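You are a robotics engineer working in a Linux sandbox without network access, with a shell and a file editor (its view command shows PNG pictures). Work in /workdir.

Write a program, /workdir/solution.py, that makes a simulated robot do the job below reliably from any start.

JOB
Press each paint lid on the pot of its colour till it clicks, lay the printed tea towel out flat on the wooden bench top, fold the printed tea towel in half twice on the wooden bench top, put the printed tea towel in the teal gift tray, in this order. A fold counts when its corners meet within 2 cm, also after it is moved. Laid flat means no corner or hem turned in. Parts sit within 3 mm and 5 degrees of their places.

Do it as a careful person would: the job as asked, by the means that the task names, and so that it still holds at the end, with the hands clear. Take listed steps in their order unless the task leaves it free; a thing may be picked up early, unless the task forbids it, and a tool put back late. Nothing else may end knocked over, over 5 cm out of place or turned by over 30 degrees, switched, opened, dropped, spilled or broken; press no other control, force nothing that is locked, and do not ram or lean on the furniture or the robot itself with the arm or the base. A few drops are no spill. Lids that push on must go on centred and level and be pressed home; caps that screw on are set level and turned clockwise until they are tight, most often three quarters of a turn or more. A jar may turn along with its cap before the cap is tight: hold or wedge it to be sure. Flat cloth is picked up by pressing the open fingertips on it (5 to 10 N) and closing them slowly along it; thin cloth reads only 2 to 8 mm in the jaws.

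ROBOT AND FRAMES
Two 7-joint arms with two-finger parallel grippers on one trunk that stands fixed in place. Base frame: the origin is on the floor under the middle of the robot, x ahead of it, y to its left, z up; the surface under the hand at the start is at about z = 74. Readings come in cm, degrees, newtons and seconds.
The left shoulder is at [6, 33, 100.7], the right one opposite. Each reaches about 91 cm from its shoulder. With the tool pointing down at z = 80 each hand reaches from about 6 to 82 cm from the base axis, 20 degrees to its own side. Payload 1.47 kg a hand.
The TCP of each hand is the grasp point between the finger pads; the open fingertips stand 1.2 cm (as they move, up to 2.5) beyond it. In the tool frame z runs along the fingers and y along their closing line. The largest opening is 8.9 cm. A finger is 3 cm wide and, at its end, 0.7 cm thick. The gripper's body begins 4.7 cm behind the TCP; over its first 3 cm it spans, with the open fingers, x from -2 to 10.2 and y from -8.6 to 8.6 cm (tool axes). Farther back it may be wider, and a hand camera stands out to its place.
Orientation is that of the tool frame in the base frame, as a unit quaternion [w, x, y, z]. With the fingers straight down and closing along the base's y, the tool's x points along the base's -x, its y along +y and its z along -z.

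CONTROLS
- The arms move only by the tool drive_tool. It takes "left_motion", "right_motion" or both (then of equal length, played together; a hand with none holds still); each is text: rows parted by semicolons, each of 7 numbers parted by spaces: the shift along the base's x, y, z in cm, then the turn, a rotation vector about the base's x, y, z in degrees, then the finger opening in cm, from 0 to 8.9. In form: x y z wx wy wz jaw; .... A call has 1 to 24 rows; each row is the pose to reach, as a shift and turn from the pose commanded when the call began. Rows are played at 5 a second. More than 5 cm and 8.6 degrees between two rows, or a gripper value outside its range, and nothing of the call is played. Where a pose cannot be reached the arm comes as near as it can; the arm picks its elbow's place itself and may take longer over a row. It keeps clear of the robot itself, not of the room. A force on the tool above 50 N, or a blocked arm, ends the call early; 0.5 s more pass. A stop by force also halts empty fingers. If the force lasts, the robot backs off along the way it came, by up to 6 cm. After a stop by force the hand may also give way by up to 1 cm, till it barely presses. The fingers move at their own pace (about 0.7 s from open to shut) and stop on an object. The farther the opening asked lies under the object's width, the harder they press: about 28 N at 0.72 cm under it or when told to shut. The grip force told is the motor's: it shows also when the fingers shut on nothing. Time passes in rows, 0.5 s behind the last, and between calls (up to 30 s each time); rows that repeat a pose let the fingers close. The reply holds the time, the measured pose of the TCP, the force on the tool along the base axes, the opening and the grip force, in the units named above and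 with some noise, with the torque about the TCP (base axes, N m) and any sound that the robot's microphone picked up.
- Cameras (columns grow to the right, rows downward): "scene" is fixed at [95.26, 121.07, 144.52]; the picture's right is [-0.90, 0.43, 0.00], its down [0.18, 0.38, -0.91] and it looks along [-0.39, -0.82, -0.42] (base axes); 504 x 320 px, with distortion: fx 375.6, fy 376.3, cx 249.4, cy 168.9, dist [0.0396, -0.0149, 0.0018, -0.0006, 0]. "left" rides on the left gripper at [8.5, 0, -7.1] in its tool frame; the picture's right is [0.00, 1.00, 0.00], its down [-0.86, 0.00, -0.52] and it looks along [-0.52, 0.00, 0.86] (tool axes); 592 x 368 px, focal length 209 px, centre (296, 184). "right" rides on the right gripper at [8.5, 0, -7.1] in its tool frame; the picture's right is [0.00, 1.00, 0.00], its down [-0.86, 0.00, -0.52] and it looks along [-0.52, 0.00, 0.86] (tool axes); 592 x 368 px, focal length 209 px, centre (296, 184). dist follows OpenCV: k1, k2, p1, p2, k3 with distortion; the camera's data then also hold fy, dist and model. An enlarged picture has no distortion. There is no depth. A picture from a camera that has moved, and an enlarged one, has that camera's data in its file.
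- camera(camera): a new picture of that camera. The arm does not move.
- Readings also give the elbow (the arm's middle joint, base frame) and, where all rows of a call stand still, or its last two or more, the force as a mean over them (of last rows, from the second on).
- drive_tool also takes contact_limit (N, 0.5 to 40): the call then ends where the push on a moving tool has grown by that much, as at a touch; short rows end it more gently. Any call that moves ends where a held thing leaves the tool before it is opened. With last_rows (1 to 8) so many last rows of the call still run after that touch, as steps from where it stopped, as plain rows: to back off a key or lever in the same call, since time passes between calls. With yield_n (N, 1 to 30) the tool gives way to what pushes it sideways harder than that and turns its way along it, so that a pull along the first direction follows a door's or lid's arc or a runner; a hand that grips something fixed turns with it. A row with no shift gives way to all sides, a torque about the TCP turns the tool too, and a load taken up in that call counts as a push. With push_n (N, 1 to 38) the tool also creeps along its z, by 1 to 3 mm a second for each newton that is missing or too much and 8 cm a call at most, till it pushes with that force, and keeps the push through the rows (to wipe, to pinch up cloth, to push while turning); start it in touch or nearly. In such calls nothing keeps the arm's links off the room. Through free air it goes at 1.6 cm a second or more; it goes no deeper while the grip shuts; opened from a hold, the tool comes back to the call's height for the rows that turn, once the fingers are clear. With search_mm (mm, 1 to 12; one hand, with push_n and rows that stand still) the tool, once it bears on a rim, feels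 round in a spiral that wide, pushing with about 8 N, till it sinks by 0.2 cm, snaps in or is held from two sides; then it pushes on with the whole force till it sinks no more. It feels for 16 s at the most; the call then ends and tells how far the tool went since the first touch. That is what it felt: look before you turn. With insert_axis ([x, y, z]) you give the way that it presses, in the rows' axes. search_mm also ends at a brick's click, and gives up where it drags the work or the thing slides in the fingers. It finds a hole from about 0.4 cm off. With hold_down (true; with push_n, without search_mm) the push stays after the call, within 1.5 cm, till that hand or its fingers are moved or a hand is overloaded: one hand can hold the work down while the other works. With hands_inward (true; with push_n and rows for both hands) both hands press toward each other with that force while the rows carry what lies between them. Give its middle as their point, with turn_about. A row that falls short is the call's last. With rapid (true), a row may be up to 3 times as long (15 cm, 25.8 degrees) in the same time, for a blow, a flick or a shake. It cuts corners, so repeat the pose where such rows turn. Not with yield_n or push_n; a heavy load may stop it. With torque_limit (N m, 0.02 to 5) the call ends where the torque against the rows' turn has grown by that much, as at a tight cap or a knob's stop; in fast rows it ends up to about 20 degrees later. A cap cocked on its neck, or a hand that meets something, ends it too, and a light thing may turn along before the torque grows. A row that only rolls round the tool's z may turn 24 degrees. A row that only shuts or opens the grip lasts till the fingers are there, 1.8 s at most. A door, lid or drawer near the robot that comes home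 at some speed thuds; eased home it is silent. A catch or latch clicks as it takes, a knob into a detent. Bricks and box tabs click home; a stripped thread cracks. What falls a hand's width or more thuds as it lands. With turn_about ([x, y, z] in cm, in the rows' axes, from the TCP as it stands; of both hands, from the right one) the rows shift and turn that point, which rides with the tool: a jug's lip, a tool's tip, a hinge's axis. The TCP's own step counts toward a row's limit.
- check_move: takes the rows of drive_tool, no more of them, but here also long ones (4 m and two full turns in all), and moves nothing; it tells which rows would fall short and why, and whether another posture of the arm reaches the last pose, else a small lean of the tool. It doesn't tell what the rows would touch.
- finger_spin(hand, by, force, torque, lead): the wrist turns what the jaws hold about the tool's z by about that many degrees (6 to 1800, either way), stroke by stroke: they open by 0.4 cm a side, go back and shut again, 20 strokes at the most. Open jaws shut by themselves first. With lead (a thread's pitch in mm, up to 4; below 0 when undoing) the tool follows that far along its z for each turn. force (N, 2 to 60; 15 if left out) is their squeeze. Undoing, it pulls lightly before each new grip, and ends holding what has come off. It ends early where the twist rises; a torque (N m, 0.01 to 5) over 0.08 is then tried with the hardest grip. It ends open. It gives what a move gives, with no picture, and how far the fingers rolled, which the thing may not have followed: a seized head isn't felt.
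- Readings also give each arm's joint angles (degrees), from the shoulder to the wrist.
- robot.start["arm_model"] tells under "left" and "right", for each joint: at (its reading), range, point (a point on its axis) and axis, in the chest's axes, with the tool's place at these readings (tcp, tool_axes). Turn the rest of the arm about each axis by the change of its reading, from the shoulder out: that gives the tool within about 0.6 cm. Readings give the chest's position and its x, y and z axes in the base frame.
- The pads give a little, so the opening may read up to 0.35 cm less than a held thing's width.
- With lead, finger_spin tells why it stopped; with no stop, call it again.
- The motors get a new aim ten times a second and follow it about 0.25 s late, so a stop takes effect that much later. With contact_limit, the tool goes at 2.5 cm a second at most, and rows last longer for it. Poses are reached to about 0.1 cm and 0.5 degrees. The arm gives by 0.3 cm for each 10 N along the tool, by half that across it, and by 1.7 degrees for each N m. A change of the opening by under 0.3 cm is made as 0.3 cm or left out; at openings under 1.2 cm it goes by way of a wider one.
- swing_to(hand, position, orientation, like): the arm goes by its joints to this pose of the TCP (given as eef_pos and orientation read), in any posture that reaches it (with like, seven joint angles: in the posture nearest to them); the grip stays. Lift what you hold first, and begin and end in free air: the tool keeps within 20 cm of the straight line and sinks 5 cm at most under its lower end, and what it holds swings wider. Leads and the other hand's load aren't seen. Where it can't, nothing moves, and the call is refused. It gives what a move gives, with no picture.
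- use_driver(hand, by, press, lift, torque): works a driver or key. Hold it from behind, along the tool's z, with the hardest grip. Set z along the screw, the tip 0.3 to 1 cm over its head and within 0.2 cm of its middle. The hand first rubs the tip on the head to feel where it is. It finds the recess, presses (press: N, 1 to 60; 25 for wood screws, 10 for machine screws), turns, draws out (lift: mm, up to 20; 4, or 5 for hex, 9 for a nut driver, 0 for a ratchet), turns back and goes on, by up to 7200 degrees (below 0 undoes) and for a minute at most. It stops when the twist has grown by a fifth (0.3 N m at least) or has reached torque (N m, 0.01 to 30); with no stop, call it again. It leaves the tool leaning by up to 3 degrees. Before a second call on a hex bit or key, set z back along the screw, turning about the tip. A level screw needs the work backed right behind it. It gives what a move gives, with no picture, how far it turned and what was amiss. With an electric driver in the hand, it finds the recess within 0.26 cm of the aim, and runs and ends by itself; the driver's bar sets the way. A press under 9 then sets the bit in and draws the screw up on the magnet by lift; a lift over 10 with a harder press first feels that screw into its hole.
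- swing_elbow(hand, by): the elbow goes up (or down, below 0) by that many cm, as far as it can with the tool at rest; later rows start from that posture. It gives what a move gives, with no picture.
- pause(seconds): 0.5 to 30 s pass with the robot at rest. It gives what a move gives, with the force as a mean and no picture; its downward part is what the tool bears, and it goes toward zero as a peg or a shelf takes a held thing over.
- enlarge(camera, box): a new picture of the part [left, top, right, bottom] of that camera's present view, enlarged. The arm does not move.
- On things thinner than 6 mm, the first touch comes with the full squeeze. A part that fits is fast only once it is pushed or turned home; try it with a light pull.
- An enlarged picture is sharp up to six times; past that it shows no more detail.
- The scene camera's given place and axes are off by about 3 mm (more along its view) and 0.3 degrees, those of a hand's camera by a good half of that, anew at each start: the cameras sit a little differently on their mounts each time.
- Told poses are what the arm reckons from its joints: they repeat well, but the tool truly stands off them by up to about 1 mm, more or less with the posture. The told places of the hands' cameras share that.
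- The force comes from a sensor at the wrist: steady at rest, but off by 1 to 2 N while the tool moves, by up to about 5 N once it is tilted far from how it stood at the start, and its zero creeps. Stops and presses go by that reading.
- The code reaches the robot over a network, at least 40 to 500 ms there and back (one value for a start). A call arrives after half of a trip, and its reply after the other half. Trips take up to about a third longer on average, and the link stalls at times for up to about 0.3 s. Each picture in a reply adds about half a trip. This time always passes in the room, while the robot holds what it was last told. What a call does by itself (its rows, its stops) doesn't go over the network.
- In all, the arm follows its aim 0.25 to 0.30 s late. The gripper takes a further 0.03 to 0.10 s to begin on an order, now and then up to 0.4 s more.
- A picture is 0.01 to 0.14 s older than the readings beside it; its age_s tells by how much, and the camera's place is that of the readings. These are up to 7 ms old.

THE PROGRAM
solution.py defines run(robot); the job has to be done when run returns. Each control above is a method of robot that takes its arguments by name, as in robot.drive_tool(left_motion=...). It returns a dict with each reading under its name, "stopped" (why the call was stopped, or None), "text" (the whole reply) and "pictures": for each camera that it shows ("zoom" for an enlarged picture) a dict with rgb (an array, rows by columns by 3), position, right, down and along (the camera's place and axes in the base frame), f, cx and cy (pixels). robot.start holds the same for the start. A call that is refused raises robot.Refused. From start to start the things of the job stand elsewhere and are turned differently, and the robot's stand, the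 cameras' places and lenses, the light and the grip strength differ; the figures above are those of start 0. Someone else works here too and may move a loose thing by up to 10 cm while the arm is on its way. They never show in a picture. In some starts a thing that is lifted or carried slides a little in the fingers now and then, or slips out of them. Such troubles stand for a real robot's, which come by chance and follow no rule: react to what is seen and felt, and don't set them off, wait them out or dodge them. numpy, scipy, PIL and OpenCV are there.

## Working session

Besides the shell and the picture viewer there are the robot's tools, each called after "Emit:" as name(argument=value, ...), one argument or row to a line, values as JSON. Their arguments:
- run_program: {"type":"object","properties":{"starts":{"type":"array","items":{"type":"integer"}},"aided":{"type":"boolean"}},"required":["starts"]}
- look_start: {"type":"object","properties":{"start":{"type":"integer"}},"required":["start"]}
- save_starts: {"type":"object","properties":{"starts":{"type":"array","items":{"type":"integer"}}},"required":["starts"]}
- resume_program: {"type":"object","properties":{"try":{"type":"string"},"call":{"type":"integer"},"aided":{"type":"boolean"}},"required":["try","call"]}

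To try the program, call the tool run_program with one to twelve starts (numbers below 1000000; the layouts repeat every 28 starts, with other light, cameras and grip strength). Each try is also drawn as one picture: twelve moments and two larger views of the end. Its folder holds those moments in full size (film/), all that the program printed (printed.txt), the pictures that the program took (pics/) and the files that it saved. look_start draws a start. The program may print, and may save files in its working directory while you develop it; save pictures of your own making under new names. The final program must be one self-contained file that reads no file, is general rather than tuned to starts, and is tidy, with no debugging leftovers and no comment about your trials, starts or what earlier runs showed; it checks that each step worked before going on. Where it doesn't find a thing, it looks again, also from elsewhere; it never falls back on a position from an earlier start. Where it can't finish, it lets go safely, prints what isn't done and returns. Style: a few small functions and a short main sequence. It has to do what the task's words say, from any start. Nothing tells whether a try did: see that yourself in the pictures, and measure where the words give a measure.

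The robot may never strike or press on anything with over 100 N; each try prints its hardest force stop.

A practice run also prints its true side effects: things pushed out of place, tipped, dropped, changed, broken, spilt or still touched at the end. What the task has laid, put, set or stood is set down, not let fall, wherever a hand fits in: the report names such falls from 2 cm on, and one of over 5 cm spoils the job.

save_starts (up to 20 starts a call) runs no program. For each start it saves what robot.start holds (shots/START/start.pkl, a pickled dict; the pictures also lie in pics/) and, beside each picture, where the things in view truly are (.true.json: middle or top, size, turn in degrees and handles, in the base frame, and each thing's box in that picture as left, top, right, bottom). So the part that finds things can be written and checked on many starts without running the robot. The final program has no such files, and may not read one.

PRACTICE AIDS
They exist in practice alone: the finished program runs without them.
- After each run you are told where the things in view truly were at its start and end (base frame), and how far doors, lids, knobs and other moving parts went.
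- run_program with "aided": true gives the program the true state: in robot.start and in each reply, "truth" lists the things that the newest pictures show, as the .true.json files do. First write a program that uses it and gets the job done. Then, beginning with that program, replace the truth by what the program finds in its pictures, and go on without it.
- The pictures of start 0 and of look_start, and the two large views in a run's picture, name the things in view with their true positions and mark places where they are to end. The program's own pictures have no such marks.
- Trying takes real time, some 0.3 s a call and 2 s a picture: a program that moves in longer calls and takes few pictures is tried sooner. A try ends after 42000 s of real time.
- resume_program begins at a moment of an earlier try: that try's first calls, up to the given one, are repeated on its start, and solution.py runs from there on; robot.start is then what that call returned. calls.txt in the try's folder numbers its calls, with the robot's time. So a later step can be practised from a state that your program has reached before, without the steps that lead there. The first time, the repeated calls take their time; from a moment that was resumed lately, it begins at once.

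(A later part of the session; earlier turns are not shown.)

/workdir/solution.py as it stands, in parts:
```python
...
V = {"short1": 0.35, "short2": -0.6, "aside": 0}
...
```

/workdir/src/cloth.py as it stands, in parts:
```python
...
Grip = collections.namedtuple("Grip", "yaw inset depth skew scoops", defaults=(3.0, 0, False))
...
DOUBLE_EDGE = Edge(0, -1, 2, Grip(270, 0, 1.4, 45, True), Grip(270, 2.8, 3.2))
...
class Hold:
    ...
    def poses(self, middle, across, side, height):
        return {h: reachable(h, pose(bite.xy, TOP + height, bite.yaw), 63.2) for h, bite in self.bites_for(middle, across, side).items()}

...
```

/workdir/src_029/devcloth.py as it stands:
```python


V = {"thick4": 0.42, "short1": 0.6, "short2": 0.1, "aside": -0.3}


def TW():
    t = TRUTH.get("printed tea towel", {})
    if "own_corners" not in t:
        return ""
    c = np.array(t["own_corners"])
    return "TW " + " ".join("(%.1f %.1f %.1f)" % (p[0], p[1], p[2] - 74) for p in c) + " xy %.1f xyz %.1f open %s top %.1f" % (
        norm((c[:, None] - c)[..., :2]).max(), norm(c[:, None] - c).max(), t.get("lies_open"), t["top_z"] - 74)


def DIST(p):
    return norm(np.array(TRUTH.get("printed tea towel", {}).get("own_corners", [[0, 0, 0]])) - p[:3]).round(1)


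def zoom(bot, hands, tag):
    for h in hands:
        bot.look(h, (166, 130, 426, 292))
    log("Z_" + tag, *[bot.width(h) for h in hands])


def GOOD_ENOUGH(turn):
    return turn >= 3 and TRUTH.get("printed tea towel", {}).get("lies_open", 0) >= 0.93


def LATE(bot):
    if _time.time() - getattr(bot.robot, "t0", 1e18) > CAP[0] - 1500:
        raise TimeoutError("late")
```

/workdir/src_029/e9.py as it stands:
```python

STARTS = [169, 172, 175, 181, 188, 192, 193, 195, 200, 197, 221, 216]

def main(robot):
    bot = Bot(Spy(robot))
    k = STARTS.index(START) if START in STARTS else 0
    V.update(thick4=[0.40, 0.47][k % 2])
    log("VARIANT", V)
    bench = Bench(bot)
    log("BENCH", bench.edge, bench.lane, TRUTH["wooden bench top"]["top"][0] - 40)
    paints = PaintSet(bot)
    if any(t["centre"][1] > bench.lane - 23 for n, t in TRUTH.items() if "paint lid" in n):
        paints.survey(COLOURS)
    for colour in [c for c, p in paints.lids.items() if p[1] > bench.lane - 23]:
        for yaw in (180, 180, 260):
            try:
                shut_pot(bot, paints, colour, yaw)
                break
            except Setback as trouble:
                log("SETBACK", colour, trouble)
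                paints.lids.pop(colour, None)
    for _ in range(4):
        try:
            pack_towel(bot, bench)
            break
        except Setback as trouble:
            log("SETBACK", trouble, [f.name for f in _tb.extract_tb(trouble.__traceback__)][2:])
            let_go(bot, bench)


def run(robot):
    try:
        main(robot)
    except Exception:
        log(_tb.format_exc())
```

```bash
cd /workdir && cat src/e9.py src/dev.py src/devcloth.py tools/mk.sh
```

```text
STARTS = [225, 228, 231, 237, 244, 248, 249, 251, 272, 279, 256, 276]

def main(robot):
    bot = Bot(Spy(robot))
    k = STARTS.index(START) if START in STARTS else 0
    corner = [Grip(270, 1.5, 3.2), Grip(270, 0, 3.0, 45), Grip(270, 0, 1.4, 45, True), Grip(270, -0.9, 2.2, 70, True)][k % 4]
    if k % 4 == 3:
        corner = Grip(270, -1.9, 3.4, 70, True)
    V.update(double=DOUBLE_EDGE._replace(left=corner), short2=[0.1, -0.2, -0.6, -0.3][k % 4])
    if k % 4 < 2:
        V.update(fourfold=FOURFOLD_EDGE._replace(right=corner._replace(yaw=90)))
    log("VARIANT", V)
    bench = Bench(bot)
    log("BENCH", bench.edge, bench.lane, TRUTH["wooden bench top"]["top"][0] - 40)
    paints = PaintSet(bot)
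    if any(t["centre"][1] > bench.lane - 23 for n, t in TRUTH.items() if "paint lid" in n):
        paints.survey(COLOURS)
    for colour in [c for c, p in paints.lids.items() if p[1] > bench.lane - 23]:
        for yaw in (180, 180, 260):
            try:
                shut_pot(bot, paints, colour, yaw)
                break
            except Setback as trouble:
                log("SETBACK", colour, trouble)
                paints.lids.pop(colour, None)
    for _ in range(4):
        try:
            pack_towel(bot, bench)
            break
        except Setback as trouble:
            log("SETBACK", trouble, [f.name for f in _tb.extract_tb(trouble.__traceback__)][2:])
            let_go(bot, bench)


def run(robot):
    try:
        main(robot)
    except Exception:
        log(_tb.format_exc())


import os as _os, time as _time, json as _json, traceback as _tb
try:
    START = int(_os.getcwd().split("start")[-1].split("_")[0])
except ValueError:
    START = -1
TRUTH = {}
CAP = [4500]


def log(*a):
    a = [np.round(x, 2).tolist() if isinstance(x, (np.ndarray, float, np.floating)) else x for x in a]
    if START < 0:
        print(*a)
        return
    with open("log.txt", "a") as f:
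        print(*a, file=f)


class Spy:
    """Logs every call."""
    def __init__(self, robot):
        self._r = robot
        self.start = robot.start
        self.n = 0
        self.k = 0
        self.t0 = _time.time()
        TRUTH.update({t["name"]: t for t in robot.start.get("truth", [])})
        self.Refused = robot.Refused

    def __getattr__(self, name):
        f = getattr(self._r, name)

        def call(**kw):
            if _time.time() - self.t0 > CAP[0]:
                raise TimeoutError("cap")
            try:
                rep = f(**kw)
            except Exception as e:
                log("EXC", name, kw, repr(e))
                raise
            self.n += 1
            TRUTH.update({t["name"]: t for t in rep.get("truth", [])})
            head = "#%d [%.0f]" % (self.n, _time.time() - self.t0)
            if name in ("camera", "enlarge"):
                tw = {t["name"]: t for t in rep.get("truth", [])}.get("printed tea towel", {})
                log(head, "PIC", self.k, *kw.values(), tw.get("own_corners", ""), tw.get("lies_open", ""), tw.get("top_z", ""))
                if "truth" in rep:
                    _json.dump(rep["truth"], open("truth%03d.json" % self.k, "w"))
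                self.k += 1
            elif "time_s" in rep:
                b = Bot.__new__(Bot); b.state = rep
                hs = [h for h in HANDS if h + "_motion" in kw or kw.get("hand") == h]
                known = ("eef_pos", "orientation", "wrist_force", "ft_torque", "width", "finger_force", "joint angles", "elbow", "mean force", "joints allow")
                extra = [l for l in rep["text"].split("\n") if not l.startswith(("chest", "time_s", "stopped")) and not any(k in l.split(":")[0] for k in known)]
                log(head, "t=%.1f" % rep["time_s"], "" if name == "drive_tool" else name,
                    *["%s n=%d %s F%s w%.2f j7=%d |" % (h[0], kw.get(h + "_motion", "").count(";") + 1, np.round(b.pose(h), 2).tolist(), b.force(h).tolist(), b.width(h), rep[h + "_joint angles"][6]) for h in hs],
                    {k: v for k, v in kw.items() if "motion" not in k} or "", (rep["stopped"] or "")[:160], extra or "")
            return rep
        return call


V = {"short1": 0.35, "short2": -0.6, "aside": 0}


def TW():
    t = TRUTH.get("printed tea towel", {})
    if "own_corners" not in t:
        return ""
    c = np.array(t["own_corners"])
    return "TW " + " ".join("(%.1f %.1f %.1f)" % (p[0], p[1], p[2] - 74) for p in c) + " xy %.1f xyz %.1f open %s top %.1f" % (
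        norm((c[:, None] - c)[..., :2]).max(), norm(c[:, None] - c).max(), t.get("lies_open"), t["top_z"] - 74)


def DIST(p):
    return norm(np.array(TRUTH.get("printed tea towel", {}).get("own_corners", [[0, 0, 0]])) - p[:3]).round(1)


def zoom(bot, hands, tag):
    for h in hands:
        bot.look(h, (166, 130, 426, 292))
    log("Z_" + tag, *[bot.width(h) for h in hands])


def GOOD_ENOUGH(turn):
    return turn >= 3 and TRUTH.get("printed tea towel", {}).get("lies_open", 0) >= 0.93


def LATE(bot):
    if _time.time() - getattr(bot.robot, "t0", 1e18) > CAP[0] - 1500:
        raise TimeoutError("late")
#!/bin/sh
cd /workdir/src && cat base.py geom.py dev.py lidsee.py lids.py clothsee.py devcloth.py cloth.py $1.py > ../solution.py
```

```bash
cd /workdir && cat src/base.py src/geom.py src/clothsee.py
```

```text
import collections
import contextlib
import itertools

import cv2
import numpy as np
from scipy import ndimage as ndi
from scipy.spatial.transform import Rotation as Rot

HANDS = ("left", "right")
OTHER = {"left": "right", "right": "left"}
SIDE = {"left": 1.0, "right": -1.0}
SHOULDER = {"left": np.array([6.0, 33.0, 100.7]), "right": np.array([6.0, -33.0, 100.7])}
OPEN = 8.9
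TOP = 74.0
TIP = 2.45
STRAIGHT = 23.0
DOWN = Rot.from_matrix(np.diag([-1.0, 1.0, -1.0]))


def vec(*a):
    return np.array(a, float)


def norm(v):
    return np.linalg.norm(v, axis=-1)


def unit(v):
    return v / max(norm(v), 1e-9)


def heading(v):
    return np.degrees(np.arctan2(v[1], v[0]))


def toward(angle):
    return vec(np.cos(np.radians(angle)), np.sin(np.radians(angle)))


def nearest_turn(angle, near, period=360):
    return near + (angle - near + period / 2) % period - period / 2


def tip_length(jaw):
    """How far the fingertips stand beyond the TCP at this opening."""
    return np.sqrt(5.5 ** 2 - (jaw / 2 - 0.9) ** 2) - 3.0


def pose(xy, z, yaw=180.0, lean=(0.0, 0.0)):
    """Fingertip place, turn about the tool and the lean of the fingers (degrees toward base x and y)."""
    return vec(xy[0], xy[1], z, yaw, lean[0], lean[1])


def rotation(p):
    return Rot.from_rotvec([p[5], -p[4], 0], degrees=True) * Rot.from_euler("z", p[3], degrees=True) * DOWN


def pointing(p):
    tilt = np.radians(norm(p[4:]))
    return vec(*(unit(p[4:]) * np.sin(tilt)), -np.cos(tilt))


def advance(p, distance):
    return p + vec(*(distance * pointing(p)), 0, 0, 0)


def tcp(p):
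    return advance(p, -TIP)[:3]


def stretch(hand, p):
    """Distance from shoulder to wrist; the straight arm spans 64.9 cm."""
    z = pointing(p)
    v = p[:3] - (24.7 + TIP) * z - SHOULDER[hand]
    return np.hypot(v @ z, norm(v - (v @ z) * z) - 7.6)


def reachable(hand, p, limit=62.5):
    """The pose, leaning toward or away from the shoulder as far as it takes to reach it."""
    p = p.copy()
    out = p[:2] - SHOULDER[hand][:2]
    p[4:] -= unit(out) * max(0, 19 - norm(out) - 0.5 * (p[2] - TOP)) / 0.3
    for _ in range(40):
        if stretch(hand, p) > limit:
            p[4:] += 2 * unit(out)
    return p


class Setback(Exception):
    """A step did not work; the scene has to be looked at again."""


class Bot:
    def __init__(self, robot):
        self.robot = robot
        self.state = robot.start
        self.jaw = {h: min(OPEN, robot.start[h + "_width"]) if robot.start[h + "_finger_force"] < 3 else 0.0 for h in HANDS}

    def pose(self, h):
        w, x, y, z = self.state[h + "_orientation"]
        turn = Rot.from_quat([x, y, z, w])
        z = turn.apply([0, 0, 1])
        lean = unit(z[:2]) * np.degrees(np.arccos(np.clip(-z[2], -1, 1)))
        ahead = (Rot.from_rotvec([lean[1], -lean[0], 0], degrees=True).inv() * turn).apply([-1, 0, 0])
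        tip = vec(*self.state[h + "_eef_pos"]) + TIP * z
        wound = 180 + SIDE[h] * self.state[h + "_joint angles"][6] + heading(tip - SHOULDER[h])
        return pose(tip, tip[2], nearest_turn(heading(ahead), wound), lean)

    def force(self, h):
        return vec(*self.state[h + "_wrist_force"])

    def width(self, h):
        return self.state[h + "_width"]

    def heard(self, *sounds):
        return any(s in line for line in self.state["text"].splitlines() if line.startswith("heard") for s in sounds)

    def play(self, rows, **options):
        text = {h + "_motion": "; ".join(" ".join("%.3f" % v for v in r) for r in rs) for h, rs in rows.items()}
        self.state = self.robot.drive_tool(**text, **options)
        self.jaw.update({h: rs[-1][6] for h, rs in rows.items()})
        return self.state

    def follow(self, paths, jaw=None, step=4.5, turn=8.0, **options):
        """Move the hands together through their lists of poses."""
        dense = {h: [self.pose(h)] for h in paths}
        count = 0
        for goals in zip(*paths.values()):
            legs = {h: (dense[h][-1], g) for h, g in zip(paths, goals)}
            n = int(max(max(norm(b[:3] - a[:3]) / step, norm(tcp(b) - tcp(a)) / 4.7, norm(b[3:] - a[3:]) / turn) for a, b in legs.values())) + 1
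            while max((rotation(a + (b - a) * (i + 1) / n) * rotation(a + (b - a) * i / n).inv()).magnitude() for a, b in legs.values() for i in (0, n - 1)) > np.radians(turn + 0.4):
                n += 1
            for h, (a, b) in legs.items():
                dense[h] += [a + (b - a) * i / n for i in range(1, n + 1)]
            count += n
        jaws = jaw if isinstance(jaw, dict) else dict.fromkeys(paths, jaw)
        for first in range(0, count, 24):
            rows = {}
            for h, ps in dense.items():
                j = self.jaw[h] if jaws.get(h) is None else jaws[h]
                rows[h] = [[*(tcp(p) - tcp(ps[first])), *(rotation(p) * rotation(ps[first]).inv()).as_rotvec(degrees=True), j] for p in ps[first + 1:first + 25]]
            if self.play(rows, **options)["stopped"] or self.misses({h: ps[:first + 25][-1] for h, ps in dense.items()}):
                break
        return self.state

    def misses(self, poses):
        return any(norm(self.pose(h)[:3] - p[:3]) > 2.5 for h, p in poses.items())

    def go(self, h, *poses, **kw):
        return self.follow({h: poses}, **kw)

    def settle(self, h, goal):
        for _ in range(4):
            if norm(self.pose(h)[:2] - goal[:2]) > 0.04:
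                self.go(h, goal)

    def shift(self, h, by, **kw):
        return self.go(h, self.pose(h) + vec(*by, 0, 0, 0), **kw)

    def fingers(self, hands, *jaws, **options):
        return self.play({h: [[0, 0, 0, 0, 0, 0, j] for j in jaws] for h in hands}, **options)

    def relax(self, h):
        """Brings the elbow up; in free air also back, if it has bent through the straight posture or wound round the shoulder."""
        joints = vec(*self.state[h + "_joint angles"])
        like = joints + max(0, STRAIGHT - joints[3]) * vec(0, -1.1, 0, 2, 0, -0.9, 0)
        if abs(joints[2]) > 100:
            like[:3] = joints[0] + joints[2], like[1] * np.cos(np.radians(joints[2])), 0
        with contextlib.suppress(self.robot.Refused):
            if any(like != joints) and self.pose(h)[2] > TOP + 7:
                log("RELAX", h, joints)
                self.state = self.robot.swing_to(hand=h, position=self.state[h + "_eef_pos"], orientation=self.state[h + "_orientation"], like=like.tolist())
            self.state = self.robot.swing_elbow(hand=h, by=15)

    def look(self, cam, box=None):
        if box is None:
            return self.robot.camera(camera=cam)["pictures"][cam]
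        return self.robot.enlarge(camera=cam, box=[int(round(b)) for b in box])["pictures"]["zoom"]


def project(pic, points):
    d = np.asarray(points, float) - pic["position"]
    depth = np.maximum(d @ pic["along"], 1e-3)
    return np.stack([pic["cx"] + pic["f"] * (d @ pic["right"]) / depth,
                     pic["cy"] + pic["f"] * (d @ pic["down"]) / depth], -1) - 0.5


def locate(pic, pixels, z):
    """Where the rays of these pixels meet the level plane at height z."""
    px = np.asarray(pixels, float) + 0.5
    ray = (pic["along"] + (px[..., :1] - pic["cx"]) / pic["f"] * pic["right"]
           + (px[..., 1:] - pic["cy"]) / pic["f"] * pic["down"])
    return pic["position"] + ray * (z - pic["position"][2]) / np.minimum(ray[..., 2:], -1e-3)


def sample(image, pixels):
    px = np.float32(pixels)
    return cv2.remap(image, px[..., 0], px[..., 1], cv2.INTER_LINEAR)


def lab(rgb):
    return cv2.cvtColor(np.float32(rgb) / 255, cv2.COLOR_RGB2Lab)


class Plan:
    """A picture redrawn as seen from above on the level z; rows run along x, columns along y."""

    def __init__(self, pic, z, low, high, cell):
        self.low, self.cell = np.asarray(low, float), cell
        x, y = np.meshgrid(*(np.arange(a, b, cell) for a, b in zip(low, high)), indexing="ij")
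        self.xy = np.dstack([x, y])
        px = project(pic, np.dstack([x, y, np.full(x.shape, z)]))
        self.rgb = sample(np.float32(pic["rgb"]), px)
        self.seen = sample(np.ones(pic["rgb"].shape[:2], np.float32), px) > 0.99

    def around(self, image, radius):
        """The image's values at this distance from each cell, in 16 directions."""
        shifts = [toward(a) * radius / self.cell for a in np.arange(16) * 22.5]
        return np.array([cv2.warpAffine(image, np.float32([[1, 0, -v], [0, 1, -u]]), image.shape[1::-1]) for u, v in shifts])

    def peaks(self, score, least, apart):
        """Cells where the score peaks, the best one last."""
        top = (score == ndi.maximum_filter(score, int(2 * apart / self.cell))) & (score > least)
        return sorted(zip(*np.nonzero(top)), key=lambda i: score[i])


def maximise(score, guess, spread, rounds=12, count=300):
    """Cross-entropy search; score rates a whole array of candidates at once."""
    random = np.random.default_rng(0)
    best, cover = np.asarray(guess, float), np.diag(np.square(spread, dtype=float))
    for _ in range(rounds):
        tries = np.vstack([best, random.multivariate_normal(best, cover, count)])
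        elite = tries[np.argsort(-score(tries))[:count // 8]]
        cover = 0.3 * cover + 0.7 * np.cov(elite.T)
        best = elite[0]
    return best


LONG, SHORT = 48.0, 35.0
STARS = np.array([(2.67 + 10.67 * i, 3.5 + 7 * j) for i in range(2) for j in range(2)])
HEARTS = np.array([(8, 7), (8, 14), (18.67, 7)])
TRAY_SIZE, TRAY_HEIGHT = vec(22.5, 30), 3.5
BENCH_AREA = (10, -70), (105, 75)
Corner = collections.namedtuple("Corner", "xy long short flaw")


def largest(mask, weight=None):
    """The connected part of the mask that holds the most weight."""
    parts, count = ndi.label(mask)
    totals = ndi.sum(mask if weight is None else weight, parts, range(1, count + 1))
    return parts == 1 + np.argmax(totals) if count and max(totals) > 0 else mask & False


def flooded(rgb, inside, outside):
    """The inside, grown up to the sharpest edges that part it from the outside."""
    return cv2.watershed(np.uint8(rgb), np.int32(np.where(inside, 2, outside))) == 2


def shades(rgb):
    return np.moveaxis(np.log(cv2.GaussianBlur(np.float32(rgb), (0, 0), 0.8) + 5), -1, 0)


def wood_colour(pic):
    """Warmth (red over blue) and blue of the bench top, which is the warmest large thing in the picture."""
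    r, g, b = shades(pic["rgb"])
    brown = (r > 4.3) & (abs(r - b - 0.42) < 0.22) & (abs(r - g - 0.24) < 0.12)
    if not brown.any():
        raise Setback("the bench is not to be seen")
    wood = brown & (r - b > np.percentile((r - b)[brown], 90) - 0.12)
    return np.median((r - b)[wood]), np.median(b[wood])


class Scene(Plan):
    """Wood, tray and towel as one picture shows them on the level z."""

    def __init__(self, pic, z=TOP, area=BENCH_AREA, cell=0.2):
        super().__init__(pic, z, *area, cell)
        r, g, b = shades(self.rgb)
        warmth, blue = wood_colour(pic)
        self.clear = self.seen & (np.maximum(r, b) > 4.3)
        self.wood = self.clear & (r - b > warmth - 0.15) & (r - g < 0.45)
        self.teal = self.seen & (g - r > 0.35) & (b - g < 0.3)
        stars = self.clear & (b - g > 0.2) & (b - r > 0.3) & (g - r < 1.3 * (b - g))
        hearts = self.clear & (r - g > 0.4) & (r - g > 2.8 * (g - b))
        blue = np.median(b[self.wood]) if self.wood.mean() > 0.1 else blue
        paleness = np.where(self.clear & (r - b < warmth - 0.1) & (g - r < 0.2), (warmth - r + b).clip(max=0.4) + b - blue, 0)
        pale, marks = paleness > 0.8, stars | hearts
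        sure = ndi.binary_closing(pale | marks, iterations=2)
        cloth = ndi.binary_opening(sure | flooded(self.rgb, sure, paleness < 0.25) & (paleness > 0.45), iterations=2)
        self.cloth = ndi.binary_fill_holes(largest(cloth, pale & ndi.maximum_filter(marks, int(5 / cell))))
        self.stars, self.hearts = self.middles(self.clear & (b - g > 0.12) & (b - r > 0.18)), self.middles(hearts)

    def middles(self, marks):
        _, _, stats, middles = cv2.connectedComponentsWithStats(np.uint8(marks & self.cloth))
        return self.low + self.cell * middles[1:, ::-1][stats[1:, -1] * self.cell ** 2 > 1.3]

    def area(self):
        return self.cloth.sum() * self.cell ** 2

    def points(self):
        if self.area() < 4:
            raise Setback("the towel is not to be seen")
        return self.xy[self.cloth]

    def farthest(self, direction):
        return self.points()[np.argmax(self.points() @ direction)]

    def axis(self, near):
        """The way of the outline's sides that is nearest to this one."""
        return toward(nearest_turn(cv2.minAreaRect(np.float32(self.points()))[2], heading(near), 90))

    def at(self, mask, xy):
        return ndi.map_coordinates(mask, ((np.atleast_2d(xy) - self.low) / self.cell).T, order=0)

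    def cover(self, xy):
        return self.at(self.cloth, xy).mean()

    def corner(self, u, v, near=None):
        """The corner of the outline between the sides that face u and v."""
        points = self.points()
        points = points[norm(points - (self.farthest(u + v) if near is None else near)) < 3.5]
        return u * np.percentile(points @ u, 98) + v * np.percentile(points @ v, 98)

    def ends(self, across, side=-1):
        """The left and right end of the side that runs this way and faces to its left (-1) or right (1)."""
        return np.array([self.corner(side * right_of(across), SIDE[h] * across) for h in HANDS])

    def frames(self):
        """For each star, taken as a corner star, the corner that the print implies and the ways of its long and short edge."""
        for star, heart, turn in itertools.product(self.stars, self.hearts, (1, -1)):
            if 5.2 < norm(heart - star) < 7.4:
                angle = heading(heart - star) - turn * heading(HEARTS[0] - STARS[0])
                axes = np.array([toward(angle), toward(angle + 90 * turn)])
                pairs = [(due, min(seen - star, key=lambda mark: norm(mark - due)))
                         for marks, seen in ((STARS[1:], self.stars), (HEARTS, self.hearts)) for due in (marks - STARS[0]) @ axes]
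                angle += np.mean([nearest_turn(heading(mark) - heading(due), 0) for due, mark in pairs if norm(mark - due) < 1.7])
                axes = np.array([toward(angle), toward(angle + 90 * turn)])
                yield star - STARS[0] @ axes, axes

    def flaw(self, xy, axes):
        """How much the outline differs from a square corner here; the tip weighs most."""
        spots = np.mgrid[-3:5:0.25, -3:5:0.25].reshape(2, -1).T
        depth, places = spots.min(1), xy + spots @ axes
        wrong = np.where(depth > 0, ~self.at(self.cloth, places), self.at(self.cloth | ~self.seen, places))
        return np.sum(wrong * (abs(depth) > 0.6) / (1 + norm(spots) / 2)) / 16

    def corners(self, limit=0.25):
        """The towel's own corners that lie open on the bench."""
        found = []
        for c in sorted((Corner(xy, *axes, self.flaw(xy, axes)) for xy, axes in self.frames()), key=lambda c: c.flaw):
            if c.flaw < limit and all(norm(c.xy - f.xy) > 6 for f in found):
                found.append(c._replace(xy=self.corner(-c.long, -c.short, c.xy)))
        return found

    def tips(self):
        """The four ends of the outline's diagonals, in order round it."""
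        return np.array([self.farthest(toward(heading(self.axis((1, 0))) + a)) for a in (45, 135, 225, 315)])

    def lies_flat(self):
        """Whether the whole print shows, with full sides and a margin beyond each corner star."""
        if len(self.stars) < 25 or self.area() < LONG * SHORT:
            return False
        sides = list(zip(self.tips(), np.roll(self.tips(), -1, 0), (LONG, SHORT, LONG, SHORT)))
        gaps = ndi.distance_transform_edt(~self.cloth) * self.cell
        return all(norm(a - b) > full - 2 and self.at(gaps, np.linspace(a, b)).max() < 1.6 and norm(self.stars - a).min() > 2.8 for a, b, full in sides)
```

```bash
cd /workdir && cat src/dry.py tmp/t7.py; cat tools/lg.sh; sed -n 1,60p tools/zm.py
```

```text
TOP = 76.5
W = {}
_log = log
_init = Plan.__init__
Bot.width = lambda self, h: 0.4
zoom = lambda *a: None


def fake_look(self, cam, box=None):
    if cam == "scene":
        return None
    p = self.pose(cam); R = rotation(p)
    return dict(position=tcp(p) + R.apply([8.5, 0, -7.1]), right=R.apply([0, 1, 0]), down=R.apply([-.856, 0, -.517]), along=R.apply([-.517, 0, .856]), f=209, cx=296, cy=184, rgb=np.zeros((240, 592, 3), np.uint8))


Bot.look = fake_look


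def paint(self, pic, z, low, high, cell):
    _init(self, pic, z, low, high, cell)
    xy = self.xy; rgb = self.rgb
    rgb[:] = 60
    rgb[xy[..., 0] > W["xn"]] = (140, 110, 88)
    rgb[(abs(xy - W["tray"]) < TRAY_SIZE / 2).all(-1)] = (20, 130, 140)
    o, u, v, a, b = W["towel"]
    q = (xy - o) @ np.array([u, v]).T
    m = (q > 0).all(-1) & (q < (a, b)).all(-1)
    rgb[m] = 235
    rgb[m & (norm((q - STARS[0] + (5.33, 3.5)) % (10.67, 7) - (5.33, 3.5)) < 1.2)] = (50, 80, 190)
    rgb[m & (norm((q - HEARTS[0] + (5.33, 3.5)) % (10.67, 7) - (5.33, 3.5)) < 1.2) & (q[..., 1] > 3) & (q[..., 1] < 32)] = (200, 50, 50)
    rgb[~self.seen] = 0


Plan.__init__ = paint


def log(*a):
    _log(*a)
    b = W.get("bench"); k = str(a[0])
    if k.startswith("#") and b:
        _log("    elbows", b.bot.state["left_elbow"], b.bot.state["right_elbow"], b.bot.state["left_joint angles"], b.bot.state["right_joint angles"])
    if k == "PRESS":
        W["n"] += 1
        if W["n"] == 1:
            W["towel"] = vec(b.edge + 24, b.lane + 2), toward(25), toward(115), 33, 14
        if W["n"] == 2:
            W["towel"] = vec(b.edge + 16, b.lane - 5), toward(-20), toward(70), 33, 14
        if W["n"] == 3:
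            s = 1 if START % 2 else -1
            W["towel"] = vec(b.edge + 7, min(b.lane + 10, 0) - 4), toward(-20 - 36 * s), toward(-20 + 54 * s), 30, 20
        if W["n"] == 4:
            W["towel"] = vec(b.edge + 12, b.lane + 1), toward(-54), toward(36), 30, 30
        if W["n"] == 5:
            W["towel"] = vec(max(b.edge + 4, 27), b.lane - 17.5), X, Y, 40, 35
            if START > 0 and START % 2:
                W["towel"] = vec(b.edge + 18, b.lane + 18), -Y, X, 42, 35
        if W["n"] == 6:
            W["towel"] = vec(max(b.edge + 3, 26), b.lane - 17.5), X, Y, 49, 35.4
    if k == "ENDS" and W["n"] >= 6:
        W["m"] = W.get("m", 0) + 1
        x = max(b.edge + 28, 55) - 24.3
        if W["m"] == 1:
            W["towel"] = vec(x, b.lane - 17.5), X, Y, 24.3, 35
        if W["m"] == 2:
            W["towel"] = W["towel"][:4] + (28,)
        if W["m"] == 3:
            W["towel"] = W["towel"][0] + (0, 8), X, Y, 24.3, 10
    if k == "HELD" and W.get("m") == 2:
        W["towel"] = vec(W["towel"][0][0], max(W["towel"][0][1], min(-15, b.tray[1] - 35))), X, Y, 24.3, 17.5


def run(robot):
    try:
        bot = Bot(Spy(robot))
        W.update(xn=TRUTH["wooden bench top"]["top"][0] - 40, tray=vec(*TRUTH["towel tray"]["top"][:2]), n=0)
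        W["towel"] = vec(*TRUTH["printed tea towel"]["centre"][:2]) - (10, 7), X, Y, 20, 14
        W["bench"] = bench = Bench(bot)
        log("BENCH", bench.edge, bench.lane, bench.tray, bench.tray_way)
        bot.go("right", pose((38, -46), 114, 340), pose((58, bench.lane - 36), 85, 180))
        pack_towel(bot, bench)
        log("DONE")
    except Exception:
        log(_tb.format_exc())

wood_colour = lambda pic: (np.log(145 / 93), np.log(93))
Scene.lies_flat = lambda self: self.area() > 1600
# offline rehearsal with IK check of every row
import sys; sys.path.insert(0,'tools')
from fake import *
import ik as K
g={}; exec(open('solution.py').read(),g)
class F2(Fake):
    q={'left':None,'right':None}
    def drive_tool(s,**kw):
        st0=s.st
        for h in ('left','right'):
            if h+'_motion' in kw:
                rs=kw[h+'_motion'].split(';'); m=0
                for i in range(1,len(rs)+1):
                    t=s.t; b=g['Bot'].__new__(g['Bot']); b.state=Fake.drive_tool(s,**{h+'_motion':';'.join(rs[:i])}); s.st=st0; s.t=t
                    m=max(m,g['stretch'](h,b.pose(h)))
                if m>64.35: print('STRETCHWARN',h,round(m,2),b.pose(h).round(1))
        st=Fake.drive_tool(s,**kw); b=g['Bot'].__new__(g['Bot']); b.state=st
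        for h in ('left','right'):
            if h+'_motion' in kw and kw[h+'_motion'].count(';')>1:
                p=b.pose(h); q,e=K.ik(h,p)
                rel=p[3]-g['heading'](p[:3]-g['SHOULDER'][h])
                if e>0.3 or not 10<rel<350: print('IKWARN',h,p.round(1),round(e,1),round(rel))
        return st
g['run'](F2(int(sys.argv[1])))
#!/bin/sh
# lg.sh RUN_startS [regex]: notes of a try without the move lines
grep -vE "^(#[0-9]+ \[[0-9]+\] (t=|PIC)|TRAYSEEN|Z_)" /workdir/runs/$1/log.txt | grep -E "${2:-.}" | sed 's/np.float64//g; s/TW //; s/\], \[/ | /g; s/[][,]//g' | cut -c1-${3:-200}
# zm.py RUN starts KEY:off:nth,... scale : rows = starts
import sys; sys.path.insert(0,'/workdir/tools')
from stage import *
run,starts,keys,scale=sys.argv[1:5]
ims=[];lab=[]
for s in starts.split(','):
    for k in keys.split(','):
        a=k.split(':'); f=picbefore(f'/workdir/runs/{run}_start{s}',a[0],*map(int,a[1:]))
        im=cv2.imread(f) if f else np.zeros((368,592,3),np.uint8)
        im=cv2.resize(im,(592,368))
        if len(sys.argv)>5:
            l,t,r,b=map(int,sys.argv[5].split(',')); im=im[t:b,l:r]
        ims.append(im); lab.append(s+' '+k)
mont(ims,len(keys.split(',')),'/workdir/tmp/a.png',lab,float(scale))
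```

```bash
cd /workdir && sed -i 's/bite.yaw), 63.2) for h, bite/bite.yaw), 62.2) for h, bite/' src/cloth.py && sed -i 's/CAP = \[4500\]/CAP = [4800]/' src/dev.py && tools/mk.sh dry && for k in 7 23 0; do python tmp/t7.py $k | grep -E "WARN|DONE|Error|Setback|File"; done
cat >> solution.py <<'E'
V.update(double=DOUBLE_EDGE._replace(left=Grip(270, -1.9, 3.4, 70, True)))
E
for k in 7 13 25; do python tmp/t7.py $k | grep -E "WARN|DONE|Error|Setback|File"; done
tools/mk.sh e9 && cp -r src src_030 && python -c "import ast;ast.parse(open('solution.py').read())"
```

```text
DONE
DONE
DONE
DONE
DONE
DONE
```

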